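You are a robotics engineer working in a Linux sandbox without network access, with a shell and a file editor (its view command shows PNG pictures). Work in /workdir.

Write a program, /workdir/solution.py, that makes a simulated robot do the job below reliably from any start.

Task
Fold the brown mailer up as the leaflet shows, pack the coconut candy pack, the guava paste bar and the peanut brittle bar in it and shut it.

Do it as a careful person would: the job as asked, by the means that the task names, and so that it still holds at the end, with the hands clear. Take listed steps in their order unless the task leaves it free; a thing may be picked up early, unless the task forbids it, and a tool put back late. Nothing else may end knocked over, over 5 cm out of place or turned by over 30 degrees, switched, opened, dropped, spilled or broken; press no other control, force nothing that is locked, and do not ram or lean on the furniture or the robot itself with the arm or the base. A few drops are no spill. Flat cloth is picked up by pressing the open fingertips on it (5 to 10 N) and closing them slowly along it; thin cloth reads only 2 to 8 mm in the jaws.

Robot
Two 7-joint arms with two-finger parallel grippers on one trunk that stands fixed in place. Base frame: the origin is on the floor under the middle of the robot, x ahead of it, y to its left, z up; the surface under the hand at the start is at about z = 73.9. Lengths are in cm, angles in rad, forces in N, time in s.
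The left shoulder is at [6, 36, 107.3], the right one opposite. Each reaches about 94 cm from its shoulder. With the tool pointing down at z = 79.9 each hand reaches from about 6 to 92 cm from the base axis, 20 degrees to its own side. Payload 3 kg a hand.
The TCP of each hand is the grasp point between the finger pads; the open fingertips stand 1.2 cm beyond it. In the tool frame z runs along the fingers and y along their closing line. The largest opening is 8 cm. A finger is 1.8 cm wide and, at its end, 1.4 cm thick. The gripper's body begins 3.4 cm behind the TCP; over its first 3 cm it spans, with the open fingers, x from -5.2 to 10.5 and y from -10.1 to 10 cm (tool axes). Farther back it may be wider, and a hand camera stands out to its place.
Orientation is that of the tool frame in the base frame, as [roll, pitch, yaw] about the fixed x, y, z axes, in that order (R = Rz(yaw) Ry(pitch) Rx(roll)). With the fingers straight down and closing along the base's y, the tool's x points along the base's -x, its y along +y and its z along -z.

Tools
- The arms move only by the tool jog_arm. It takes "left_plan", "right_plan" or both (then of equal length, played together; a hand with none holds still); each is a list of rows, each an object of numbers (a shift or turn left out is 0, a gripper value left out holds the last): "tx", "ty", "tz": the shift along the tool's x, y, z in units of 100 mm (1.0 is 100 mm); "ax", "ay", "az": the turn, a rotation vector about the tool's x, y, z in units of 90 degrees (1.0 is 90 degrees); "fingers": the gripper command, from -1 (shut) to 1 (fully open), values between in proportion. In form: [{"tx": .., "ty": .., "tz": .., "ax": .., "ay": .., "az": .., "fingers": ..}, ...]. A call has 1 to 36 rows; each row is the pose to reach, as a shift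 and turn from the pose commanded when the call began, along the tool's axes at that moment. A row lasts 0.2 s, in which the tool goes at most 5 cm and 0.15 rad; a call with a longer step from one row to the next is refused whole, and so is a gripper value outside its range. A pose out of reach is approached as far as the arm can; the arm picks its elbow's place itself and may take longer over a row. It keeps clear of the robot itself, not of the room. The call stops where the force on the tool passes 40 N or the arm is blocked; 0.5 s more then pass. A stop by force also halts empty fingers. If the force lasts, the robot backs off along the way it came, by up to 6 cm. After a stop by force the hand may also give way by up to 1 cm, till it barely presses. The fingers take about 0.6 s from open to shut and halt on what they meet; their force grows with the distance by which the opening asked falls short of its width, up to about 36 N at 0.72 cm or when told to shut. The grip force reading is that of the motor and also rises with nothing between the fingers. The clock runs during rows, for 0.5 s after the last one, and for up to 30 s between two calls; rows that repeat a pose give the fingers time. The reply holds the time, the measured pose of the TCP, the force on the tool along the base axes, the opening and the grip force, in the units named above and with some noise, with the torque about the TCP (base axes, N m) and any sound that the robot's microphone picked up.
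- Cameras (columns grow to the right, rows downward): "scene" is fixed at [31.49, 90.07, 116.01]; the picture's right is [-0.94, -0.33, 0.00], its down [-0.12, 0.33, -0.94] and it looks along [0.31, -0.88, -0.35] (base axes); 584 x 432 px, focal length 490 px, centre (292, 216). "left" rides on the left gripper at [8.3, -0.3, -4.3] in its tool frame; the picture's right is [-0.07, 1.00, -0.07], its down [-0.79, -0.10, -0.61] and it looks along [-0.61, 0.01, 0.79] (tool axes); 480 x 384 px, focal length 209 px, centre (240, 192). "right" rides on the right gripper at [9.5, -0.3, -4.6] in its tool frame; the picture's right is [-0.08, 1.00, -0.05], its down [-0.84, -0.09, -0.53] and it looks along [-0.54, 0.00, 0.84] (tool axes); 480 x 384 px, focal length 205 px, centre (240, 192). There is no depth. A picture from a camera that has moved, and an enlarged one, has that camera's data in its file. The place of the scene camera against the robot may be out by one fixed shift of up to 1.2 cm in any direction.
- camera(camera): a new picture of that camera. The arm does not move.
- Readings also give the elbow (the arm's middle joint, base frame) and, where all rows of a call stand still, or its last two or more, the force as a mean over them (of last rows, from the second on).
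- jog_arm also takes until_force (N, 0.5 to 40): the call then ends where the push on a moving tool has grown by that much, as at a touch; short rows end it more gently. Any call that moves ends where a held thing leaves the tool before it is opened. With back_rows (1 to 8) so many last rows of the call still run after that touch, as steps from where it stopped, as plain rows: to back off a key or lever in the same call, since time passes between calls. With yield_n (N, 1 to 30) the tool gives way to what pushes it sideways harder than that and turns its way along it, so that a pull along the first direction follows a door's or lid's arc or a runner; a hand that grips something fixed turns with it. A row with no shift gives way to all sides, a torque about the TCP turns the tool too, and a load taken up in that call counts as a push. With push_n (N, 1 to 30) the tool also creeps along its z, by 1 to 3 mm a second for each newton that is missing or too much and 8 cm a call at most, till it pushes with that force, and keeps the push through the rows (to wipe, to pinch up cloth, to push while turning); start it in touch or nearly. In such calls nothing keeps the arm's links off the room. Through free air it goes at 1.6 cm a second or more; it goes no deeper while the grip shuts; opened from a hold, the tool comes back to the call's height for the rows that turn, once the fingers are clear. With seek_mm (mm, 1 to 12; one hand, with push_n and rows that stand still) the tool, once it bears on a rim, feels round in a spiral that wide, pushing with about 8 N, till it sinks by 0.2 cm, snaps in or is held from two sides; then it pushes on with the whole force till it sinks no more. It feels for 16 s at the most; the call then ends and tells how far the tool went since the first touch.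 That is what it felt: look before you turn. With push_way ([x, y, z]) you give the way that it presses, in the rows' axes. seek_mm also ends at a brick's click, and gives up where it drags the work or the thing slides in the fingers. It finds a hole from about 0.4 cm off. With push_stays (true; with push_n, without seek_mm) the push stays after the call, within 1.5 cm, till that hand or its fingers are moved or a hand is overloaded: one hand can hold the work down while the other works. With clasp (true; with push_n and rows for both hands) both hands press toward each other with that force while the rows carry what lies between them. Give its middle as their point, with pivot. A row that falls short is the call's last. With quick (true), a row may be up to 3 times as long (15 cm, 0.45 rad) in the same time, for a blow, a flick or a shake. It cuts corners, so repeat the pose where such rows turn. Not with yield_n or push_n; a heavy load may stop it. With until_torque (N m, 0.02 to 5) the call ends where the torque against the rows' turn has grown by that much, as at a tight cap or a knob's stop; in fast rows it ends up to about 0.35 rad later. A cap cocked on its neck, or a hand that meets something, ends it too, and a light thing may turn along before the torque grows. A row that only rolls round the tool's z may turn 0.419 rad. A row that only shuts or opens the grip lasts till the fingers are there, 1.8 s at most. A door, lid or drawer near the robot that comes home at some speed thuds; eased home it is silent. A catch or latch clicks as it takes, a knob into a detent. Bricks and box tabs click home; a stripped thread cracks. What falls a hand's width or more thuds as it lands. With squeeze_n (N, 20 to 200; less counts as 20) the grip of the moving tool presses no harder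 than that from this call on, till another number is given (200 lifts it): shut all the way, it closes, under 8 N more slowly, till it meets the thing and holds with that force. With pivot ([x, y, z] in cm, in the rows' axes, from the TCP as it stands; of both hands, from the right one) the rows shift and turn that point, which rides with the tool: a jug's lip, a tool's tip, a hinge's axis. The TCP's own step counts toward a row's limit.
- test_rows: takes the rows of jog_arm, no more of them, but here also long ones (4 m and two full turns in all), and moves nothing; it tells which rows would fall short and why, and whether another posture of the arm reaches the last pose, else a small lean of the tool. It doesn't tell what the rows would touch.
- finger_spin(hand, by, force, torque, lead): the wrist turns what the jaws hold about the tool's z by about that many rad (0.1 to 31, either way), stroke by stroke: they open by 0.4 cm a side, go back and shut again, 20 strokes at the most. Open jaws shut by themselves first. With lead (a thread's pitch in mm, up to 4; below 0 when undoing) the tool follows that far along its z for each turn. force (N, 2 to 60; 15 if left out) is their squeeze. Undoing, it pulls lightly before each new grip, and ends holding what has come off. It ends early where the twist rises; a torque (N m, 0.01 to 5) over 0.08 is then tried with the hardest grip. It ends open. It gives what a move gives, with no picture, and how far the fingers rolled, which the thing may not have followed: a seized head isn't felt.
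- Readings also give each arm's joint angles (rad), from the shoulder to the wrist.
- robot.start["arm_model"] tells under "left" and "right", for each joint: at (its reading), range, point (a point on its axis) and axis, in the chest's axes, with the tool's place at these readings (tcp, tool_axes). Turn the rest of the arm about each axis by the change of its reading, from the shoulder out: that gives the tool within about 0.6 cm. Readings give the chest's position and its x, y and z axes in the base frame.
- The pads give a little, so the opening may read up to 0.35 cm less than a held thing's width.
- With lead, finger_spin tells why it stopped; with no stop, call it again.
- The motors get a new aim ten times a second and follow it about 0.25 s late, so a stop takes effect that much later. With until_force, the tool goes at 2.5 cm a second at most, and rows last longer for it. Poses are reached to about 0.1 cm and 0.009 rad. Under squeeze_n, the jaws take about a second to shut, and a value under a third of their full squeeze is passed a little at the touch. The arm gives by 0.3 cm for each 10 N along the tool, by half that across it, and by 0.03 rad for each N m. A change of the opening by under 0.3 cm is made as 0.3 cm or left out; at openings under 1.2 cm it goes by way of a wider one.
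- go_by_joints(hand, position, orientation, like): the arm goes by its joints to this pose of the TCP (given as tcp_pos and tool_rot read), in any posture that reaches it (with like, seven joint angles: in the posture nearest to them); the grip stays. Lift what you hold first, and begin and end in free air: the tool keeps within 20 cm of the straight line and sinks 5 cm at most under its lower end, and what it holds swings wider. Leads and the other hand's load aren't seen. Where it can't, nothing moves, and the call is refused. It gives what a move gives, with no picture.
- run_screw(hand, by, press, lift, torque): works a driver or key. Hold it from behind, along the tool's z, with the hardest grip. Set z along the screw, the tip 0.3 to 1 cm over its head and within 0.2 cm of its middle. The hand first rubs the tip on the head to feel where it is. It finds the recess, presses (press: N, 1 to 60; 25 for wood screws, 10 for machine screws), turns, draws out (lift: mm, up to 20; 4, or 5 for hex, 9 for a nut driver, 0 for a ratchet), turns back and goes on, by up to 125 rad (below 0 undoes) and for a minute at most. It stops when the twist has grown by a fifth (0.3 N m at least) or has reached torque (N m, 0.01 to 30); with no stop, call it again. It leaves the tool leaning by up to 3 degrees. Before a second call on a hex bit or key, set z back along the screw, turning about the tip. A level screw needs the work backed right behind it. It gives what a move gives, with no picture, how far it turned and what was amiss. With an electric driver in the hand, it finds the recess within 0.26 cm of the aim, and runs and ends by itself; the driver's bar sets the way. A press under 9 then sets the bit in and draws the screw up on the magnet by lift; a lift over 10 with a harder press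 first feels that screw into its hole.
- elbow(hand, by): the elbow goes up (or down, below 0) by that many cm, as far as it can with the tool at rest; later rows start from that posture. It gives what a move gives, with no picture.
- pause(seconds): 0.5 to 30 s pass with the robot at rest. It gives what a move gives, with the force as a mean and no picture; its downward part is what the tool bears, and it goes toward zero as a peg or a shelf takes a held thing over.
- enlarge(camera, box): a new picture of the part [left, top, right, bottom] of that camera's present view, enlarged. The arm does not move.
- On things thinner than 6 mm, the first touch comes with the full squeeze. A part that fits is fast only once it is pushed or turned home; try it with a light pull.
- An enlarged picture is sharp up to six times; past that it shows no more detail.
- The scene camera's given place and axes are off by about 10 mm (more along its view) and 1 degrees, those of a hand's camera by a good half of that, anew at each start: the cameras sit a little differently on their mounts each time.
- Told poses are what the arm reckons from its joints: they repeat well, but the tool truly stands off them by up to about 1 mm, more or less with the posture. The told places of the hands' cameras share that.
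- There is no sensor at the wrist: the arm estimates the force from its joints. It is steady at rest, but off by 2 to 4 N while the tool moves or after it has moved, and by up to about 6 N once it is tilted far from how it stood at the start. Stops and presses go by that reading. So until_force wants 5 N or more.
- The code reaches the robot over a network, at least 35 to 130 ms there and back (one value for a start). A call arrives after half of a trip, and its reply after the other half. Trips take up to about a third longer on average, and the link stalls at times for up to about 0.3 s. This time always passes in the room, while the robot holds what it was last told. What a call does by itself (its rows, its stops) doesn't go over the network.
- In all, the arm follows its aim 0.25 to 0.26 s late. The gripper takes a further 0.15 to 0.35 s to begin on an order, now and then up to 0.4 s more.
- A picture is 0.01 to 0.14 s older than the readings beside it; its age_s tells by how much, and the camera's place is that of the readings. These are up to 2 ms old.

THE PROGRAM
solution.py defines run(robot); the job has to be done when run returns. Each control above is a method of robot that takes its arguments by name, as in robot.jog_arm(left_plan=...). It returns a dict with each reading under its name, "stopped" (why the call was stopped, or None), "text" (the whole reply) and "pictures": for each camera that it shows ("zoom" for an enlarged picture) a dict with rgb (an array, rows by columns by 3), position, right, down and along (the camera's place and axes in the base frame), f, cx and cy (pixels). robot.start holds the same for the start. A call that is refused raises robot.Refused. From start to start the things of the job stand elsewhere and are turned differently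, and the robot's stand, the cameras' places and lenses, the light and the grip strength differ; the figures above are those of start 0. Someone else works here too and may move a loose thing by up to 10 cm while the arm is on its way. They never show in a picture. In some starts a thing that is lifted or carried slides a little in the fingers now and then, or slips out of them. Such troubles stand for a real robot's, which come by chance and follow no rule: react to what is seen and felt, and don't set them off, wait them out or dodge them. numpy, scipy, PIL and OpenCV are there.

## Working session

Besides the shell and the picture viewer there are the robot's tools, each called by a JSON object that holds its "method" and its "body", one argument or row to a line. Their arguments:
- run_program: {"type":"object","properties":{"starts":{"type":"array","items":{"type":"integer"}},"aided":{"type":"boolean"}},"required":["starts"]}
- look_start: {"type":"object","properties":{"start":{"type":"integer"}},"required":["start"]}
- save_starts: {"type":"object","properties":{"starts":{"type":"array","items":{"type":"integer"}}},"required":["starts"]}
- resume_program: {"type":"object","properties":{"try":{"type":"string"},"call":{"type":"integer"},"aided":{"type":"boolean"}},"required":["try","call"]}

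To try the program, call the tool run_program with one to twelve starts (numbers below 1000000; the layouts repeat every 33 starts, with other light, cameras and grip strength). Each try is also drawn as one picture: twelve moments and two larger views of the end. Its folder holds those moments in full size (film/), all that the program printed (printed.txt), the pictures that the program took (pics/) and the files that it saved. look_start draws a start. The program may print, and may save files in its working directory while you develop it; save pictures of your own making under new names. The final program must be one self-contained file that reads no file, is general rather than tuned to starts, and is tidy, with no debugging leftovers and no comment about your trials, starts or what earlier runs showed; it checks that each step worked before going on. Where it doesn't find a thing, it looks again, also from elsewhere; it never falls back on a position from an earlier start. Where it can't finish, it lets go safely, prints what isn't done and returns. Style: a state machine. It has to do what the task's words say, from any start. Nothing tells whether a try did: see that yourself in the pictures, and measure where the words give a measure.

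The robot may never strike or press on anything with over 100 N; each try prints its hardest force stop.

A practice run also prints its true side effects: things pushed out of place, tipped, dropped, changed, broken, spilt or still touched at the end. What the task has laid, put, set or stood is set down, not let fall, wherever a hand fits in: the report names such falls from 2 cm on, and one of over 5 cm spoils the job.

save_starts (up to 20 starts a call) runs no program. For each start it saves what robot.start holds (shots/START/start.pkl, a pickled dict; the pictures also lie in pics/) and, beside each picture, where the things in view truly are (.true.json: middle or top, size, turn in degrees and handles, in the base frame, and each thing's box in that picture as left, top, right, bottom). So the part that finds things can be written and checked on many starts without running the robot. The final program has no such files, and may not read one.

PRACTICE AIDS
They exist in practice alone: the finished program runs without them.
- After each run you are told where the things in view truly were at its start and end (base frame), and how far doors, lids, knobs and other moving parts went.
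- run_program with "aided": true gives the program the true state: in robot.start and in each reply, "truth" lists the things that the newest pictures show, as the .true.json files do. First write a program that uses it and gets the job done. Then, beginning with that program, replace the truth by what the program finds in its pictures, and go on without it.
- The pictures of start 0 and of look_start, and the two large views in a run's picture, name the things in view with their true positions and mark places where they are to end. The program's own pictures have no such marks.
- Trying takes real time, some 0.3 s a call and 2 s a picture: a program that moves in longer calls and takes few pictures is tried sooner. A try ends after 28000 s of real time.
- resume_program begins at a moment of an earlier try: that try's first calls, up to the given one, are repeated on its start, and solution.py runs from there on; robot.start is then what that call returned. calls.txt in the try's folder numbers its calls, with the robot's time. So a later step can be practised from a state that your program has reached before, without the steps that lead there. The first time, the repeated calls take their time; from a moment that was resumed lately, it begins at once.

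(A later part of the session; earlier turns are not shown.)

{"method": "run_program", "body": {
  "starts": [59,52],
  "aided": true
}}

```text
start 59: the program ran to its end; ended at 883 s after 414 calls; force stops 2, the hardest at 52 N; side effects: none; picture: runs/107_start59/film.png
truly, at the start (base frame, cm): brown mailer middle [54.3, -10.6, 74.5], turned 126.0 degrees; coconut candy pack middle [46.6, -52.5, 75.2]; brown mailer inside top [54.0, -10.9, 74.7], turned 126.0 degrees; guava paste bar middle [21.7, -60.8, 75.2], turned -123.0 degrees; peanut brittle bar middle [48.5, 18.6, 75.2], turned 136.0 degrees; leaflet middle [88.5, 5.0, 87.6], turned -97.0 degrees; brown mailer left lid wing middle [46.1, -30.9, 74.5], turned to 0.0 degrees (shut 90.0, open 0.0); brown mailer front wall middle [61.9, -5.1, 74.5], turned to 0.0 degrees (shut 90.0, open 0.0); brown mailer right front ear middle [54.7, 4.5, 74.5], turned to -0.0 degrees (shut 90.0, open 0.0); brown mailer left back ear middle [53.9, -25.8, 74.5], turned to 0.0 degrees (shut 90.0, open 0.0); brown mailer tuck flap middle [32.1, -26.9, 74.5], turned to -0.0 degrees (shut 90.0, open 0.0); brown mailer lid middle [39.2, -21.6, 74.5], turned to -0.0 degrees (shut 90.0, open 0.0); brown mailer left front ear middle [68.9, -14.9, 74.5], turned to -0.0 degrees (shut 90.0, open 0.0); brown mailer right outer wall middle [46.3, 0.3, 74.5], turned to -0.0 degrees (shut 90.0, open 0.0); brown mailer back wall middle [46.7, -16.2, 74.5], turned to -0.0 degrees (shut 90.0, open 0.0); brown mailer left wall top middle [64.7, -24.9, 74.5], turned to 0.0 degrees (shut 90.0, open 0.0)
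truly, at the end (base frame, cm): brown mailer left wall top middle [42.2, 8.2, 82.0], turned to 88.6 degrees (shut 90.0, open 0.0); brown mailer left lid wing middle [42.4, 7.1, 79.1], turned to 95.4 degrees (shut 90.0, open 0.0); brown mailer left outer wall middle [42.2, 8.6, 78.3], turned to 89.6 degrees (shut 90.0, open 0.0); brown mailer lid middle [42.5, -1.3, 81.9], turned to 90.8 degrees (shut 90.0, open 0.0); brown mailer tuck flap middle [37.1, -1.4, 78.3], turned to 88.8 degrees (shut 90.0, open 0.0); brown mailer front wall middle [36.8, -1.4, 78.3], turned to 89.3 degrees (shut 90.0, open 0.0); brown mailer back wall middle [48.0, -1.2, 78.3], turned to 91.0 degrees (shut 90.0, open 0.0); brown mailer right wall top middle [42.7, -10.8, 82.0], turned to 88.4 degrees (shut 90.0, open 0.0); brown mailer right lid wing middle [42.9, -9.7, 79.1], turned to 96.3 degrees (shut 90.0, open 0.0); brown mailer right inner wall middle [42.7, -10.4, 78.4], turned to 91.1 degrees (shut 90.0, open 0.0); brown mailer right outer wall middle [42.7, -11.1, 78.3], turned to 89.6 degrees (shut 90.0, open 0.0)
truly, parts that move: brown mailer left lid wing turns from 90 (shut) to 0 (open) degrees: 0 at the start, 0 to 163 on the way, 95.4 at the end; brown mailer front wall turns from 90 (shut) to 0 (open) degrees: 0 at the start, -44.8 to 91.7 on the way, 89.3 at the end; brown mailer right front ear turns from 90 (shut) to 0 (open) degrees: -0 at the start, -0 to 148.8 on the way, 89.5 at the end; brown mailer left back ear turns from 90 (shut) to 0 (open) degrees: 0 at the start, -76.3 to 154 on the way, 89.5 at the end; brown mailer tuck flap turns from 90 (shut) to 0 (open) degrees: -0 at the start, -0 to 114.3 on the way, 88.8 at the end; brown mailer lid turns from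 90 (shut) to 0 (open) degrees: -0 at the start, -83.8 to 90.8 on the way, 90.8 at the end; brown mailer left front ear turns from 90 (shut) to 0 (open) degrees: -0 at the start, -0 to 149.7 on the way, 89.5 at the end; brown mailer right outer wall turns from 90 (shut) to 0 (open) degrees: -0 at the start, -0.8 to 90.4 on the way, 89.6 at the end
slide_blank: stopped in row 31 (left hand): the force on the tool passed its limit at 52 N (the readings are from after the stop); the commanded pose is now the measured one
pack_sweet: the peanut brittle bar is not between the fingers
The mailer is packed and shut.

start 52: the program ran to its end; ended at 251 s after 157 calls; force stops 1, the hardest at 40 N; side effects: none; picture: runs/107_start52/film.png
truly, at the start (base frame, cm): brown mailer middle [67.3, 6.6, 74.6], turned 120.0 degrees; coconut candy pack middle [81.1, -29.5, 75.3]; brown mailer inside top [66.9, 6.4, 74.8], turned 120.0 degrees; guava paste bar middle [55.6, -38.1, 75.4], turned 84.0 degrees; peanut brittle bar middle [55.6, 33.8, 75.2], turned -132.0 degrees; brown mailer right wall top middle [58.4, 21.9, 74.6], turned to 0.0 degrees (shut 90.0, open 0.0); brown mailer right outer wall middle [60.4, 18.4, 74.6], turned to -0.0 degrees (shut 90.0, open 0.0); brown mailer right back ear middle [53.2, 12.4, 74.6], turned to 0.0 degrees (shut 90.0, open 0.0); brown mailer right inner wall middle [56.4, 25.4, 74.6], turned to 0.0 degrees (shut 90.0, open 0.0); brown mailer left lid wing middle [57.0, -12.6, 74.6], turned to 0.0 degrees (shut 90.0, open 0.0); brown mailer right lid wing middle [45.4, 7.2, 74.6], turned to 0.0 degrees (shut 90.0, open 0.0); brown mailer right front ear middle [69.2, 21.7, 74.6], turned to -0.0 degrees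 (shut 90.0, open 0.0); brown mailer back wall middle [59.1, 1.9, 74.6], turned to -0.0 degrees (shut 90.0, open 0.0); brown mailer left back ear middle [65.3, -8.4, 74.6], turned to 0.0 degrees (shut 90.0, open 0.0); brown mailer tuck flap middle [43.5, -7.2, 74.6], turned to -0.0 degrees (shut 90.0, open 0.0); brown mailer lid middle [51.1, -2.7, 74.6], turned to -0.0 degrees (shut 90.0, open 0.0)
truly, at the end (base frame, cm): brown mailer middle [65.9, -3.9, 74.6], turned -177.0 degrees; coconut candy pack middle [65.0, -50.3, 75.3]; brown mailer inside top [66.0, -4.3, 74.8], turned -177.0 degrees; guava paste bar middle [54.0, -41.8, 75.4], turned 79.0 degrees; peanut brittle bar middle [55.9, 40.4, 75.2], turned -124.0 degrees
truly, parts that move: brown mailer right wall top turns from 90 (shut) to 0 (open) degrees: 0 at the start, 0 to 0.1 on the way, 0.1 at the end; brown mailer right outer wall turns from 90 (shut) to 0 (open) degrees: -0 at the start, -0 to -0 on the way, -0 at the end; brown mailer right back ear turns from 90 (shut) to 0 (open) degrees: 0 at the start, 0 to 0.2 on the way, 0.2 at the end; brown mailer right inner wall turns from 90 (shut) to 0 (open) degrees: 0 at the start, 0 to 0 on the way, 0 at the end; brown mailer left lid wing turns from 90 (shut) to 0 (open) degrees: 0 at the start, 0 to 1.2 on the way, 1.2 at the end; brown mailer right lid wing turns from 90 (shut) to 0 (open) degrees: 0 at the start, 0 to 0.7 on the way, 0.7 at the end; brown mailer right front ear turns from 90 (shut) to 0 (open) degrees: -0 at the start, -0 to 10.8 on the way, 10.8 at the end; brown mailer back wall turns from 90 (shut) to 0 (open) degrees: -0 at the start, -0 to -0 on the way, -0 at the end
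slide_blank: stopped in row 2 (right hand): the force on the tool passed its limit at 40 N (the readings are from after the stop); the commanded pose is now the measured one
plan_slide: right hand out of reach, approached as far as the arm can: row 1 (row 1: the arm is stretched; short by 2.0 cm and 0.0 rad)
survey: right hand out of reach, approached as far as the arm can: row 1 (row 1: the arm is stretched; short by 2.3 cm and 0.0 rad)
survey: right hand out of reach, approached as far as the arm can: row 1 (row 1: the arm is stretched; short by 0.8 cm and 0.0 rad)
slide_blank: the hands have no room to slide the mailer
slide_blank: the hands have no room to slide the mailer
slide_blank: the hands have no room to slide the mailer
Not done: back wall, left ears, right ears, left wall, right wall, coconut candy pack, guava paste bar, peanut brittle bar, left wing, right wing, lid.
```

```bash
cd /workdir && bash dev/brief.sh 2
```

```text
== /workdir/runs/107_start52/
survey#0 feel_table#10 plan_slide#24 park_sweet#28 
   ! 36 pick {'stopped': 'stopped in row 3 (right hand): the held thing left the tool; the commanded pose is now the measured one'}
 plan_slide#41 park_sweet#45 plan_slide#57 park_sweet#61 plan_slide#73 slide_blank#77 
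   ! 84 slide_blank {'stopped': 'stopped in row 2 (right hand): the force on the tool passed its limit at 40 N (the readings are from after the stop); the commanded pose is now the measured one'}
   TROUBLE 84 slide_blank>move stopped in row 2 (right hand): the force on the tool passed its limit at 40 N (the readings are from after the stop); the commanded pose is now the measured one
 recover#84 plan_slide#88 
   ! 89 rise {'right hand out of reach, approached as far as the arm can': 'row 2 (row 2: the arm is stretched; short by 3.2 cm and 0.0 rad)'}
   ! 90 rise {'right hand out of reach, approached as far as the arm can': 'row 1 (row 1: the arm is stretched; short by 2.2 cm and 0.0 rad)'}
   ! 91 rise {'right hand out of reach, approached as far as the arm can': 'row 1 (row 1: the arm is stretched; short by 2.3 cm and 0.0 rad)'}
   ! 92 rise {'right hand out of reach, approached as far as the arm can': 'row 1 (row 1: the arm is stretched; short by 2.0 cm and 0.0 rad)'}
   TROUBLE 92 plan_slide>rise>move>move right hand out of reach, approached as far as the arm can: row 1 (row 1: the arm is stretched; short by 2.0 cm and 0.0 rad)
 recover#92 survey#94 
   ! 95 rise {'right hand out of reach, approached as far as the arm can': 'row 1 (row 1: the arm is stretched; short by 1.2 cm and 0.0 rad)'}
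   ! 96 rise {'right hand out of reach, approached as far as the arm can': 'row 1 (row 1: the arm is stretched; short by 2.9 cm and 0.0 rad)'}
   ! 97 rise {'right hand out of reach, approached as far as the arm can': 'row 1 (row 1: the arm is stretched; short by 2.6 cm and 0.0 rad)'}
   ! 98 rise {'right hand out of reach, approached as far as the arm can': 'row 1 (row 1: the arm is stretched; short by 2.3 cm and 0.0 rad)'}
   TROUBLE 98 survey>rise>move>move right hand out of reach, approached as far as the arm can: row 1 (row 1: the arm is stretched; short by 2.3 cm and 0.0 rad)
 recover#98 survey#100 
   ! 101 rise {'right hand out of reach, approached as far as the arm can': 'row 1 (row 1: the arm is stretched; short by 1.7 cm and 0.0 rad)'}
   ! 102 rise {'right hand out of reach, approached as far as the arm can': 'row 1 (row 1: the arm is stretched; short by 1.2 cm and 0.0 rad)'}
   ! 103 rise {'right hand out of reach, approached as far as the arm can': 'row 1 (row 1: the arm is stretched; short by 1.0 cm and 0.0 rad)'}
   ! 104 rise {'right hand out of reach, approached as far as the arm can': 'row 1 (row 1: the arm is stretched; short by 0.8 cm and 0.0 rad)'}
   TROUBLE 104 survey>rise>move>move right hand out of reach, approached as far as the arm can: row 1 (row 1: the arm is stretched; short by 0.8 cm and 0.0 rad)
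 recover#104 survey#106 feel_table#122 plan_slide#137 
   fit#143l 287 0.90 [0.59 -0.13 -0.1 0.0] -> [0.28 -0.08 -0.1 0.1] |
 slide_blank#143 
   TROUBLE 143 slide_blank the hands have no room to slide the mailer
 recover#143 plan_slide#145 slide_blank#149 
   TROUBLE 149 slide_blank the hands have no room to slide the mailer
 recover#149 plan_slide#151 
   fit#155l 289 0.92 [0.59 -0.13 -0.1 0.0] -> [0.30 -0.11 -0.1 0.1] |
 slide_blank#155 
   TROUBLE 155 slide_blank the hands have no room to slide the mailer
 give_up#155 
work [ 49   4 -98] [ 52.     4.01 -98.  ] right
 END#157 t251 real251
== /workdir/runs/107_start59/
survey#0 feel_table#10 plan_slide#24 park_sweet#28 plan_slide#40 park_sweet#44 plan_slide#56 slide_blank#60 
   ! 66 slide_blank {'stopped': 'stopped in row 31 (left hand): the force on the tool passed its limit at 52 N (the readings are from after the stop); the commanded pose is now the measured one'}
   TROUBLE 66 slide_blank>move stopped in row 31 (left hand): the force on the tool passed its limit at 52 N (the readings are from after the stop); the commanded pose is now the measured one
 recover#66 plan_slide#70 slide_blank#74 plan_slide#81 slide_blank#85 lift_front#93 
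   ! 104 pinch {'stopped': 'stopped in row 1 (right hand): the force on the tool passed its limit at 40 N (the readings are from after the stop); the commanded pose is now the measured one'}
 draw_to_work#108 fold_back#113 (b61|BW61) crease_back#121 (b100 f43|LBE-41 lid2 RBE-41) take_front#135{crease_back:35,press_flat:17,let_go:18,look:17} fold_ears#151 (b92 lfe0 lbe-40) (b88 lfe88 lbe90|BW89 LFE87 lid-0) fold_ears#167 (b87 rfe-0 rbe-41|LBE90) (b88 rfe90 rbe90|RFE87) fold_wall#188 click (b87 rw89|RFE90) fold_wall#211 (b87 lw1|RBE90 RIW91 ROW90 RWT89) click (b88 lw89|LFE90) tip_lid_back#241 (l-48|LIW91 LWT89) pack_sweet#251 (l-46|lid-48 TF60) (l-49|lid-50) pack_sweet#271 (l-49) (l-49) pack_sweet#290 (l-50) 
   TROUBLE 300 pack_sweet>lay_in>pick the peanut brittle bar is not between the fingers
 recover#300 pack_sweet#306 (l-50) (l-50) take_front#326 (l-50) fold_wing#331 (l-49 lw2) (l-48 lw96|LLW96) fold_wing#351 (l-46 rw1) (l-46 rw94|RLW96) lower_lid#376 (l-46|lid-47) (l-47) (l25|BW91 lid23) tuck_in#394 (l92 t86|lid91 TF89) get_clear#411 
PRINT The mailer is packed and shut.
work [ 43  -2 -90] [ 40.76  -1.5  -90.  ] left
 END#414 t883 real2022
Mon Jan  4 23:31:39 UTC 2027
```

```bash
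cd /workdir && ls && wc -l src/*.py && cat src/a_geom.py src/b_model.py
```

```text
dev
pics
runs
shots
solution.py
src
start0
tmp
   86 src/a_geom.py
   94 src/b_model.py
  317 src/c_vision.py
  184 src/d_arms.py
  156 src/e_plan.py
  874 src/f_job.py
 1711 total
"""Folds the brown mailer, packs three sweets into it and shuts it.

The job is a state machine (class Job). Lengths are in cm and angles in degrees.

Mailer frame: the origin lies on the table under the middle of the mailer's base,
x runs to the right, y toward the lid and z up. Moves are written for the right
hand working on the right side; they are mirrored for the left hand.
"""
import contextlib
import copy
import itertools
import re
from collections import Counter, namedtuple

import cv2
import numpy as np
from scipy.spatial.transform import Rotation

HANDS = ("left", "right")
OTHER = {"left": "right", "right": "left"}
SIDE = {"left": -1, "right": 1}
COCONUT, GUAVA, PEANUT = SWEETS = ("coconut candy pack", "guava paste bar", "peanut brittle bar")


class Trouble(Exception):
    """A step did not have the result that it should have."""


# ---------------------------------------------------------------- geometry

X, Y, Z = np.eye(3)


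def rot(axis, degrees):
    return Rotation.from_rotvec(np.asarray(axis, float) * np.radians(degrees)).as_matrix()


def pose(position, axes=np.eye(3)):
    result = np.eye(4)
    result[:3, :3], result[:3, 3] = axes, position
    return result


def hinge(point, axis, degrees):
    """The turn about an axis through a point."""
    turn = rot(axis, degrees)
    return pose(point - turn @ point, turn)


def apply(frame, points):
    return np.asarray(points, float) @ frame[:3, :3].T + frame[:3, 3]


def raised(frame, by):
    return pose([0, 0, by]) @ frame


def distance(a, b):
    """The shift and the turn (rad) between two poses."""
    turn = Rotation.from_matrix(a[:3, :3].T @ b[:3, :3])
    return np.linalg.norm(a[:3, 3] - b[:3, 3]), turn.magnitude()


def blend(a, b, share):
    turn = Rotation.from_matrix(a[:3, :3].T @ b[:3, :3]).as_rotvec()
    axes = a[:3, :3] @ Rotation.from_rotvec(turn * share).as_matrix()
    return pose(a[:3, 3] + share * (b[:3, 3] - a[:3, 3]), axes)


def cos_sin(degrees):
    return np.cos(np.radians(degrees)), np.sin(np.radians(degrees))


def wrapped(degrees):
    return (degrees + 180) % 360 - 180


def at_height(points, z):
    points = np.asarray(points, float)
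    return np.concatenate([points, np.full(points.shape[:-1] + (1,), z)], -1)


def rectangle(left, right, low, high):
    return [(left, low), (right, low), (right, high), (left, high)]


# ---------------------------------------------------------------- shapes
# A thing's state is a dict: x, y, z, yaw, and its fold angles or its size.

CARD = 0.3
SWEET_HEIGHT = 1.65


class Slab:
    """A flat outline of some thickness, with points and outward normals along its rim."""

    def __init__(self, corners, thickness=CARD, spacing=0.8):
        corners = np.array(corners, float)
        if cv2.contourArea(corners.astype(np.float32), oriented=True) < 0:
            corners = corners[::-1]
        rim, normals = [], []
        for a, b in zip(corners, np.roll(corners, -1, 0)):
            length = np.linalg.norm(b - a)
            count = max(1, round(length / spacing))
            rim += [a + (b - a) * (i + 0.5) / count for i in range(count)]
            normals += [np.array([b[1] - a[1], a[0] - b[0]]) / length] * count
        self.corners, self.thickness = corners, thickness
        self.rim, self.normals = np.array(rim), np.array(normals)


Panel = namedtuple("Panel", "parent crease outward slab")


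def mailer_panels():
    """The cutting pattern: each panel hangs on its parent, 'crease' cm along 'outward'."""
    def both_halves(half):
        return Slab(half + [(-x, y) for x, y in half[::-1]])

    front = [(0.5, -12.15), (1.05, -13.1), (9.5, -13.1), (9.5, -5.65)]
    tuck = [(8.3, 24.12), (8.3, 28.75), (8.0, 29.9), (7.15, 30.75), (6.0, 31.05)]
    ear = [(9.5, 5.95), (14.35, 5.95), (14.75, 6.4), (14.75, 11.35), (12.3, 12.75), (9.5, 12.95)]
    wing = [(8.7, 13.4), (10, 13.6), (11.3, 14.2), (12.9, 15.35), (14.2, 16.6), (15.35, 18),
            (15.35, 21.1), (8.7, 23.45)]
    inner = [(18.02, -5.4), (25.45, -5.1), (25.45, 5.1), (18.02, 5.4)]
    panels = {
        "base": Panel(None, 0, Y, both_halves([(9.82, -5.65), (9.82, 5.65)])),
        "front": Panel("base", 5.65, -Y, both_halves(front)),
        "back": Panel("base", 5.65, Y, both_halves([(9.5, 5.65), (9.5, 13.15)])),
        "lid": Panel("back", 13.15, Y, both_halves([(8.7, 13.15), (8.7, 24.12)])),
        "tuck": Panel("lid", 24.12, Y, both_halves(tuck)),
    }
    for side, sign in SIDE.items():
        for name, parent, crease, corners in (
                ("front ear", "front", 9.49, np.multiply(ear, [1, -1])),
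                ("back ear", "back", 9.49, ear),
                ("wing", "lid", 8.7, wing),
                ("wall", "base", 9.82, rectangle(9.82, 17.33, -5.8, 5.8)),
                ("top", f"{side} wall", 17.33, rectangle(17.33, 18.02, -5.6, 5.6)),
                ("inner", f"{side} top", 18.02, inner)):
            slab = Slab(np.multiply(corners, [sign, 1]))
            panels[f"{side} {name}"] = Panel(parent, crease, sign * X, slab)
    return panels


PANELS = mailer_panels()
SWEET = Slab(rectangle(-5, 5, -2.5, 2.5), SWEET_HEIGHT, 0.5)


def frame_of(state):
    return pose([state["x"], state["y"], state["z"]], rot(Z, state["yaw"]))


def folded(state, name, angle):
    """The state with one crease at another angle. A side wall's three creases go together."""
    return {**state, **{name.replace("wall", panel): angle for panel in ("wall", "top", "inner")}}


def panel_frames(state):
    """For each panel, the frame that takes it from the flat pattern to where it stands."""
    frames = {None: frame_of(state)}
    for name, panel in PANELS.items():
        crease = panel.crease * panel.outward + CARD / 2 * Z
        axis = [panel.outward[1], -panel.outward[0], 0]
        frames[name] = frames[panel.parent] @ hinge(crease, axis, state.get(name, 0))
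    return frames


def mailer_shape(state):
    frames = panel_frames(state)
    return [(frames[name], panel.slab) for name, panel in PANELS.items()]


def sweet_shape(state):
    return [(frame_of(state) @ np.diag([state["length"] / 10, state["width"] / 5, 1, 1]), SWEET)]


def footprint(shape):
    return [apply(frame, at_height(slab.corners, 0))[:, :2] for frame, slab in shape]
```

```bash
cd /workdir && cat src/d_arms.py src/e_plan.py
```

```text
# ---------------------------------------------------------------- moving

TIP = 1.2
FINGER_HALF_WIDTH, FINGER_THICKNESS = 0.86, 1.33
SHOULDER = {"left": np.array([6.0, 36.0]), "right": np.array([6.0, -36.0])}
NEAR_REACH, FAR_REACH = 28.5, 80.0
HAND_OUTLINE = np.array([(11, 0, 0), (2.6, 10.2, 0), (-2.6, 10.2, 0), (-5.2, 0, 0),
                         (-2.6, -10.2, 0), (2.6, -10.2, 0)])
CAMERA_SIDE, BLIND_SIDE = (FINGER_HALF_WIDTH, 0, 0), (-FINGER_HALF_WIDTH, 0, 0)


def facing(yaw, lean=0, nod=0):
    """Fingers down, the camera to the front (yaw 0) or outward (yaw 90).

    'lean' tips the wrist outward and 'nod' tips it to the front.
    """
    return rot(X, nod) @ rot(Y, lean) @ rot(Z, yaw) @ np.column_stack([-Y, -X, -Z])


def tool_at(point, axes, spot=(0, 0, 0)):
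    """The tool pose that puts 'spot' (tool axes, from between the fingertips) on a point."""
    return pose(point - axes @ (spot + TIP * Z), axes)


def mirrored(hand, tool):
    return tool if hand == "right" else np.diag([-1, 1, 1, 1]) @ tool @ np.diag([1, -1, 1, 1])


def reach_of(hand, point):
    return np.linalg.norm(point[..., :2] - SHOULDER[hand], axis=-1)


def easy_yaw(hand, point):
    """Where the camera points when the wrist is in the middle of its range."""
    x, y = point[:2] - SHOULDER[hand]
    return np.degrees(np.arctan2(y, x)) - 135 * SIDE[hand]


def twist_of(hand, tool):
    return wrapped(np.degrees(np.arctan2(tool[1, 0], tool[0, 0])) - easy_yaw(hand, tool[:3, 3]))


class Arms:
    """Moves the tools through poses in the base frame."""

    def __init__(self, robot):
        self.robot, self.reading = robot, robot.start
        self.aim, self.held, self.clicks = {}, {}, 0
        self.take_bearings(*HANDS)

    def take_bearings(self, *hands):
        """Reckons the next moves from where these tools really are."""
        self.aim.update({hand: self.measured(hand) for hand in hands})

    def measured(self, hand):
        axes = Rotation.from_euler("xyz", self.reading[f"{hand}_tool_rot"]).as_matrix()
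        return pose(self.reading[f"{hand}_tcp_pos"], axes)

    def give(self, hand):
        """How far the tool is kept from going down to its aim."""
        return self.measured(hand)[2, 3] - self.aim[hand][2, 3]

    def opening(self, hand):
        return self.reading[f"{hand}_width"]

    def wait(self, seconds):
        self.reading = self.robot.pause(seconds=seconds)

    def picture(self, hand):
        """A picture by the hand's camera, with the shape of the fingers that stand in its view."""
        outline = np.array([(-0.2, 1.5), (1.9, 1.5), (6.5, -3.4), (-0.2, -3.4)]) + [self.opening(hand) / 2, 0]
        frame = self.measured(hand) @ pose(-1.2 * X, np.column_stack([Y, Z, X]))
        fingers = [(frame, Slab(outline * [sign, 1], 2.4)) for sign in (-1, 1)]
        return {**self.robot.camera(camera=hand)["pictures"][hand], "fingers": fingers}

    def row(self, hand, tool, opening):
        change = np.linalg.inv(self.aim[hand]) @ tool
        turn = Rotation.from_matrix(change[:3, :3]).as_rotvec() / (np.pi / 2)
        row = dict(zip(("tx", "ty", "tz", "ax", "ay", "az"), map(float, [*change[:3, 3] / 10, *turn])))
        if opening is not None:
            row["fingers"] = float(np.clip(opening / 4 - 1, -1, 1))
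        return row

    def move(self, ways, jaws=None, step=3.0, turn=0.14, halts=3, **options):
        """Leads each hand through its poses. 'jaws' and 'step' hold for all poses or are given for each."""
        count = max(map(len, ways.values()))
        ways = {hand: [self.aim[hand], *way] + [way[-1]] * (count - len(way)) for hand, way in ways.items()}
        rows = []
        for i in range(count):
            gaps = [distance(way[i], way[i + 1]) for way in ways.values()]
            opening, stride = (value[i] if np.ndim(value) else value for value in (jaws, step))
            parts = max(1, int(np.ceil(np.max(np.divide(gaps, [stride, turn])) - 1e-6)))
            rows += [({hand: blend(way[i], way[i + 1], (j + 1) / parts) for hand, way in ways.items()}, opening, stride)
                     for j in range(parts)]
        while rows:
            batch = rows[:36]
            plans = {f"{hand}_plan": [self.row(hand, tools[hand], opening) for tools, opening, _ in batch]
                     for hand in ways}
            self.reading = self.robot.jog_arm(**plans, **options)
            self.clicks += (self.reading.get("heard") or "").count("click")
            stop = self.reading["stopped"] or next(
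                (f"{key}: {why}" for key, why in self.reading.items() if "out of reach" in key), None)
            if stop:
                number = re.search(r"row (\d+)", stop)
                if not (self.get_over(stop, ways) and halts and number):
                    raise Trouble(stop)
                tools, jaws, step = zip(*(rows[int(number[1]) - ("out of reach" not in stop):] or rows[-1:]))
                return self.move({hand: [each[hand] for each in tools] for hand in ways}, jaws, step, turn, halts - 1,
                                 **options)
            self.aim.update(batch[-1][0])
            rows = rows[len(batch):]

    def get_over(self, stop, moving):
        """Takes stock after a call was stopped, and tells whether the move may go on."""
        hand = next((hand for hand in HANDS if f"({hand} hand)" in stop), None)
        self.take_bearings(*moving)
        if hand and "left the tool" in stop:
            still_held = self.carries(hand) if self.held.get(hand) in SWEETS else self.pinches(hand)
            return still_held or not self.held.pop(hand, None)
        if "passed its limit" in stop:
            for resting in set(HANDS) - set(moving):
                wanted = self.aim[resting]
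                self.take_bearings(resting)
                if resting == hand and distance(wanted, self.aim[hand])[0] < 1.5:
                    self.go(hand, wanted, step=0.2)
                    return True
        return "out of reach" in stop

    def pinches(self, hand):
        """Whether the shut jaws have one sheet of card between them."""
        return 0.12 < self.opening(hand) < 0.5

    def carries(self, hand):
        """Whether the jaws press on something as wide as a sweet."""
        return self.opening(hand) > 2 and self.reading[f"{hand}_grip_force"] > 0.8

    def go(self, hand, way, jaws=None, **options):
        self.move({hand: [way] if isinstance(way, np.ndarray) else way}, jaws, **options)

    def approach(self, hand, way, jaws=None, **options):
        """Goes briskly, but slowly on the last leg, where the fingers come near the work."""
        self.go(hand, way, jaws, step=[3.0] * (len(way) - 1) + [0.6], **options)

    def lift(self, hand, by, **options):
        self.go(hand, raised(self.aim[hand], by), **options)

    def touch_down(self, hand):
        """Lowers the tool till something bears it, and leaves it there without a push."""
        self.take_bearings(hand)
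        for _ in range(8):
            self.lift(hand, -0.3, step=0.15)
            if self.give(hand) > 0.15:
                self.lift(hand, self.give(hand))
                return
        raise Trouble(f"the {hand} hand does not meet the table")

    def set_jaws(self, hand, *openings, **options):
        self.go(hand, [self.aim[hand]] * len(openings), openings, **options)

    def unwind(self, hand, height):
        """Takes an arm whose wrist has flipped or whose elbow has swung round back to a posture like its first."""
        joints = self.reading[f"{hand}_joint angles"]
        if abs(joints[2]) < 0.7 and abs(joints[4]) < 2.7 and joints[5] > -0.2:
            return
        with contextlib.suppress(Trouble):
            self.lift(hand, max(0, height - self.aim[hand][2, 3]), step=4.5)
        with contextlib.suppress(self.robot.Refused):
            self.reading = self.robot.go_by_joints(
                hand=hand, position=[42, -30 * SIDE[hand], float(height)], orientation=[np.pi, 0, np.pi],
                like=[0, -0.3, 0, 2.3, 0, 1.1, 0])
        self.take_bearings(hand)

    def route(self, hand, goal):
        """A way to a far pose that keeps off the shoulder and within the wrist's range."""
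        start, way = self.aim[hand], []
        twists = twist_of(hand, start), twist_of(hand, goal)
        for share in (0.25, 0.5, 0.75):
            point = start[:3, 3] + share * (goal[:3, 3] - start[:3, 3])
            stretch = max(1, NEAR_REACH / reach_of(hand, point))
            point[:2] = SHOULDER[hand] + stretch * (point[:2] - SHOULDER[hand])
            way.append(pose(point, facing(90 + easy_yaw(hand, point) + np.interp(share, [0, 1], twists))))
        return way + [goal]


# ---------------------------------------------------------------- planning

WALL = 7.45
FRONT_CREASE, BACK_CREASE = -5.65, 5.65
GRIP_X = 7.5
OVERHANG = 2.9
BLANK_RIM = at_height(np.concatenate([panel.slab.rim[::3] for panel in PANELS.values()]), 0)


def zone(half):
    return Slab(half + [(-x, y) for x, y in half[::-1]], spacing=2)


LOW_ZONE = zone([(15, -13), (27, -6), (29, 3), (29, 14), (16, 23), (8, 31)])
HIGH_ZONE = zone([(45, -8), (45, 18), (25, 23), (12, 25), (8, 32)])


class Table:
    """The table's near edge, its outline and the room between the tall things on it."""

    def __init__(self, views, mailer, sweets):
        self.z = mailer["z"]
        self.slope, self.offset = find_table_edge(views, self.z)
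        things = [mailer_shape(mailer), *map(sweet_shape, sweets.values())]
        flat = bare_table(views, self.z) | (Grid.away_from(Grid.drawn(footprint(sum(things, [])))) < 1.5)
        flat &= self.depth(Grid.POINTS) > 0
        flat = cv2.morphologyEx(flat.astype(np.uint8), cv2.MORPH_CLOSE, np.ones((5, 5))) > 0
        self.inside = Grid.away_from(~flat)
        tall = ~flat & (self.depth(Grid.POINTS) > 22)
        self.room = Grid.away_from(tall) - Grid.away_from(~tall)

    def depth(self, points):
        """How far points lie behind the near edge."""
        return (points[..., 0] - self.slope * points[..., 1] - self.offset) / np.hypot(1, self.slope)

    def crowding(self, points, wanted):
        return max(0, wanted - Grid.least(self.room, points))

    def work_place(self):
        """Where both arms have room to fold the mailer."""
        def cost(place):
            frame = frame_of(place)
            feet = self.depth(apply(frame, [(-10, -6, 0), (10, -6, 0), (-24, 2, 0), (24, 2, 0)]))
            strain = sum(max(0, reach_of(hand, apply(frame, [2 * sign, 25, 0])) - 76)
                         + max(0, 28 - reach_of(hand, apply(frame, [15 * sign, -8, 0]))) for hand, sign in SIDE.items())
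            return (0.5 * abs(place["x"] - 44) + 0.3 * abs(place["y"] + 2) + 0.3 * abs(place["yaw"] + 90)
                    + 10 * strain + 15 * max(0, 1.5 - feet.min())
                    + 6 * self.crowding(apply(frame, at_height(HIGH_ZONE.rim, 0)), 2))

        return min(({"x": x, "y": y, "z": self.z, "yaw": yaw} for x in range(38, 54)
                    for y in range(-24, 13, 2) for yaw in range(-102, -77, 4)), key=cost)

    def edge_place(self, work):
        """Where the front wall juts over the edge so that a finger gets under it, and whose finger."""
        options = []
        for hand, y, yaw in itertools.product(HANDS, range(-26, 27, 2), range(-106, -73, 4)):
            point = np.array([self.slope * y + self.offset, y, self.z])
            frame = pose(point, rot(Z, yaw)) @ pose([-GRIP_X * SIDE[hand], WALL - FRONT_CREASE - OVERHANG, 0])
            feet = self.depth(apply(frame, [(-10, -6, 0), (10, -6, 0)]))
            own_side = max(-SIDE[hand] * y, GRIP_X - SIDE[hand] * work["y"])
            cost = (0.3 * np.hypot(frame[0, 3] - work["x"], frame[1, 3] - work["y"]) + 0.2 * abs(yaw - work["yaw"])
                    + 4 * max(0, 2.5 - feet.min()) + 4 * max(0, 37 - reach_of(hand, point)) + 2 * max(0, own_side - 9)
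                    + 6 * self.crowding(apply(frame, BLANK_RIM), 2.5))
            options.append((cost, hand, {"x": frame[0, 3], "y": frame[1, 3], "z": self.z, "yaw": yaw}))
        return min(options, key=lambda option: option[0])[1:]

    def slide_path(self, start, goal):
        """Places of the blank from start to goal that keep it on the table and off other things."""
        def cost(path):
            frames = [frame_of(place) for place in path]
            rims = [apply(frame, BLANK_RIM) for frame in frames]
            return (len(path) + 5 * sum(self.crowding(rim, 2.5) ** 2 for rim in rims)
                    + 0.1 * sum(max(0, -4 - self.depth(rim).min()) for rim in rims)
                    + 5 * sum(max(0, 8 - self.depth(apply(frame, 4.4 * Y))) for frame in frames))

        paths = [places_between(start, goal)]
        middle = places_between(start, goal, 2)[1]
        for x, y in itertools.product(range(-12, 13, 6), range(-18, 19, 6)):
            via = {"x": middle["x"] + x, "y": middle["y"] + y}
            for stops in ([{**middle, **via}], [{**start, **via}, {**goal, **via}]):
                stops = [start, *stops, goal]
                paths.append([start] + [p for a, b in zip(stops, stops[1:]) for p in places_between(a, b)[1:]])
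        return min(paths, key=cost)

    def stroke(self, path):
        """The pair of inner corners by which two fingertips take the blank farthest along a path.

        Gives the number of places reached and, for each hand, its corner and its yaw.
        """
        frames, options = [frame_of(place) for place in path], []
        for corner in itertools.product((-1, 1), repeat=2):
            grips, scores = {}, []
            for hand in HANDS:
                choices = [(np.multiply(corner, SIDE[hand]), yaw) for yaw in (0, 90, 180, 270)]
                ratings = [self.rate_grip(hand, frames, *choice) for choice in choices]
                scores.append(max(ratings))
                grips[hand] = choices[ratings.index(max(ratings))]
            options.append((min(count for count, _ in scores), sum(ease for _, ease in scores), grips))
        count, _, grips = max(options, key=lambda option: option[:2])
        return count, grips

    def rate_grip(self, hand, frames, corner, yaw):
        strains = []
        for frame in frames:
            tool = frame @ corner_tool(corner, yaw, 0, 0)
            crossed = SIDE[hand] * (tool[1, 3] - frame[1, 3])
            twist, crowding = abs(twist_of(hand, tool)), self.crowding(apply(tool, HAND_OUTLINE), 4)
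            if not NEAR_REACH < reach_of(hand, tool[:3, 3]) < FAR_REACH or crossed > -2 or twist > 145 or crowding > 4:
                break
            strains.append(twist / 30 + crowding + crossed / 4)
        return len(strains), -max(strains, default=0)

    def sweet_grip(self, hand, sweet, others, shift=0.0):
        """The frame in which to take a sweet (x toward the camera), and the room for the fingers."""
        away = Grid.away_from(Grid.drawn(footprint(sum(map(sweet_shape, others), []))))
        options = []
        for flip in (0, 180):
            frame = frame_of(sweet) @ pose([0, 0, 0], rot(Z, flip)) @ pose([shift, 0, 0])
            tool = frame @ tool_at([0, 0, 0], facing(90))
            fingers = min(1.0, Grid.least(away, apply(frame, at_height(rectangle(-1, 1, -5.7, 5.7), 0))))
            twist = abs(twist_of(hand, tool))
            cost = twist / 90 + 50 * (twist > 150) + self.crowding(apply(tool, HAND_OUTLINE), 3) - 3 * fingers
            options.append((cost, frame, fingers))
        return min(options, key=lambda option: option[0])[1:]

    def parking_place(self, hand, sweet, others, needed):
        """The nearest free spot for a sweet outside the room that is needed."""
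        away = Grid.away_from(Grid.drawn(footprint(sum(map(sweet_shape, others), []))))
        reach = reach_of(hand, Grid.POINTS)
        margins = [Grid.away_from(needed) - 8, self.inside - 7, away - 10, (self.room - 13) / 2,
                   reach - NEAR_REACH - 6, FAR_REACH - 8 - reach]
        way = np.linalg.norm(Grid.POINTS - [sweet["x"], sweet["y"]], axis=-1)
        score = np.minimum(np.min(margins, 0), 0) - 0.02 * way
        return Grid.POINTS[np.unravel_index(score.argmax(), score.shape)]


def places_between(a, b, count=None):
    change = {"x": b["x"] - a["x"], "y": b["y"] - a["y"], "yaw": wrapped(b["yaw"] - a["yaw"])}
    count = count or 1 + int(np.hypot(np.hypot(change["x"], change["y"]) / 2, change["yaw"] / 5))
    return [{**a, **{key: a[key] + change[key] * i / count for key in change}} for i in range(count + 1)]


def corner_tool(corner, yaw, gap, z):
    """Shut fingertips in the flat blank's inner corner between an ear and a side wall."""
    half = (FINGER_HALF_WIDTH, FINGER_THICKNESS) if yaw % 180 else (FINGER_THICKNESS, FINGER_HALF_WIDTH)
    return tool_at([*corner * (np.add([14.75, 5.8], half) + 0.15 + gap), z], facing(yaw))


def room_needed(path, work):
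    """The part of the table that the blank and the hands pass over."""
    places = path + places_between(path[-1], work)
    swept = [corners for place in places for corners in footprint(mailer_shape(place))]
    hands = apply(frame_of(work), at_height(LOW_ZONE.corners, 0))[:, :2]
    return Grid.drawn(swept + [hands])
```

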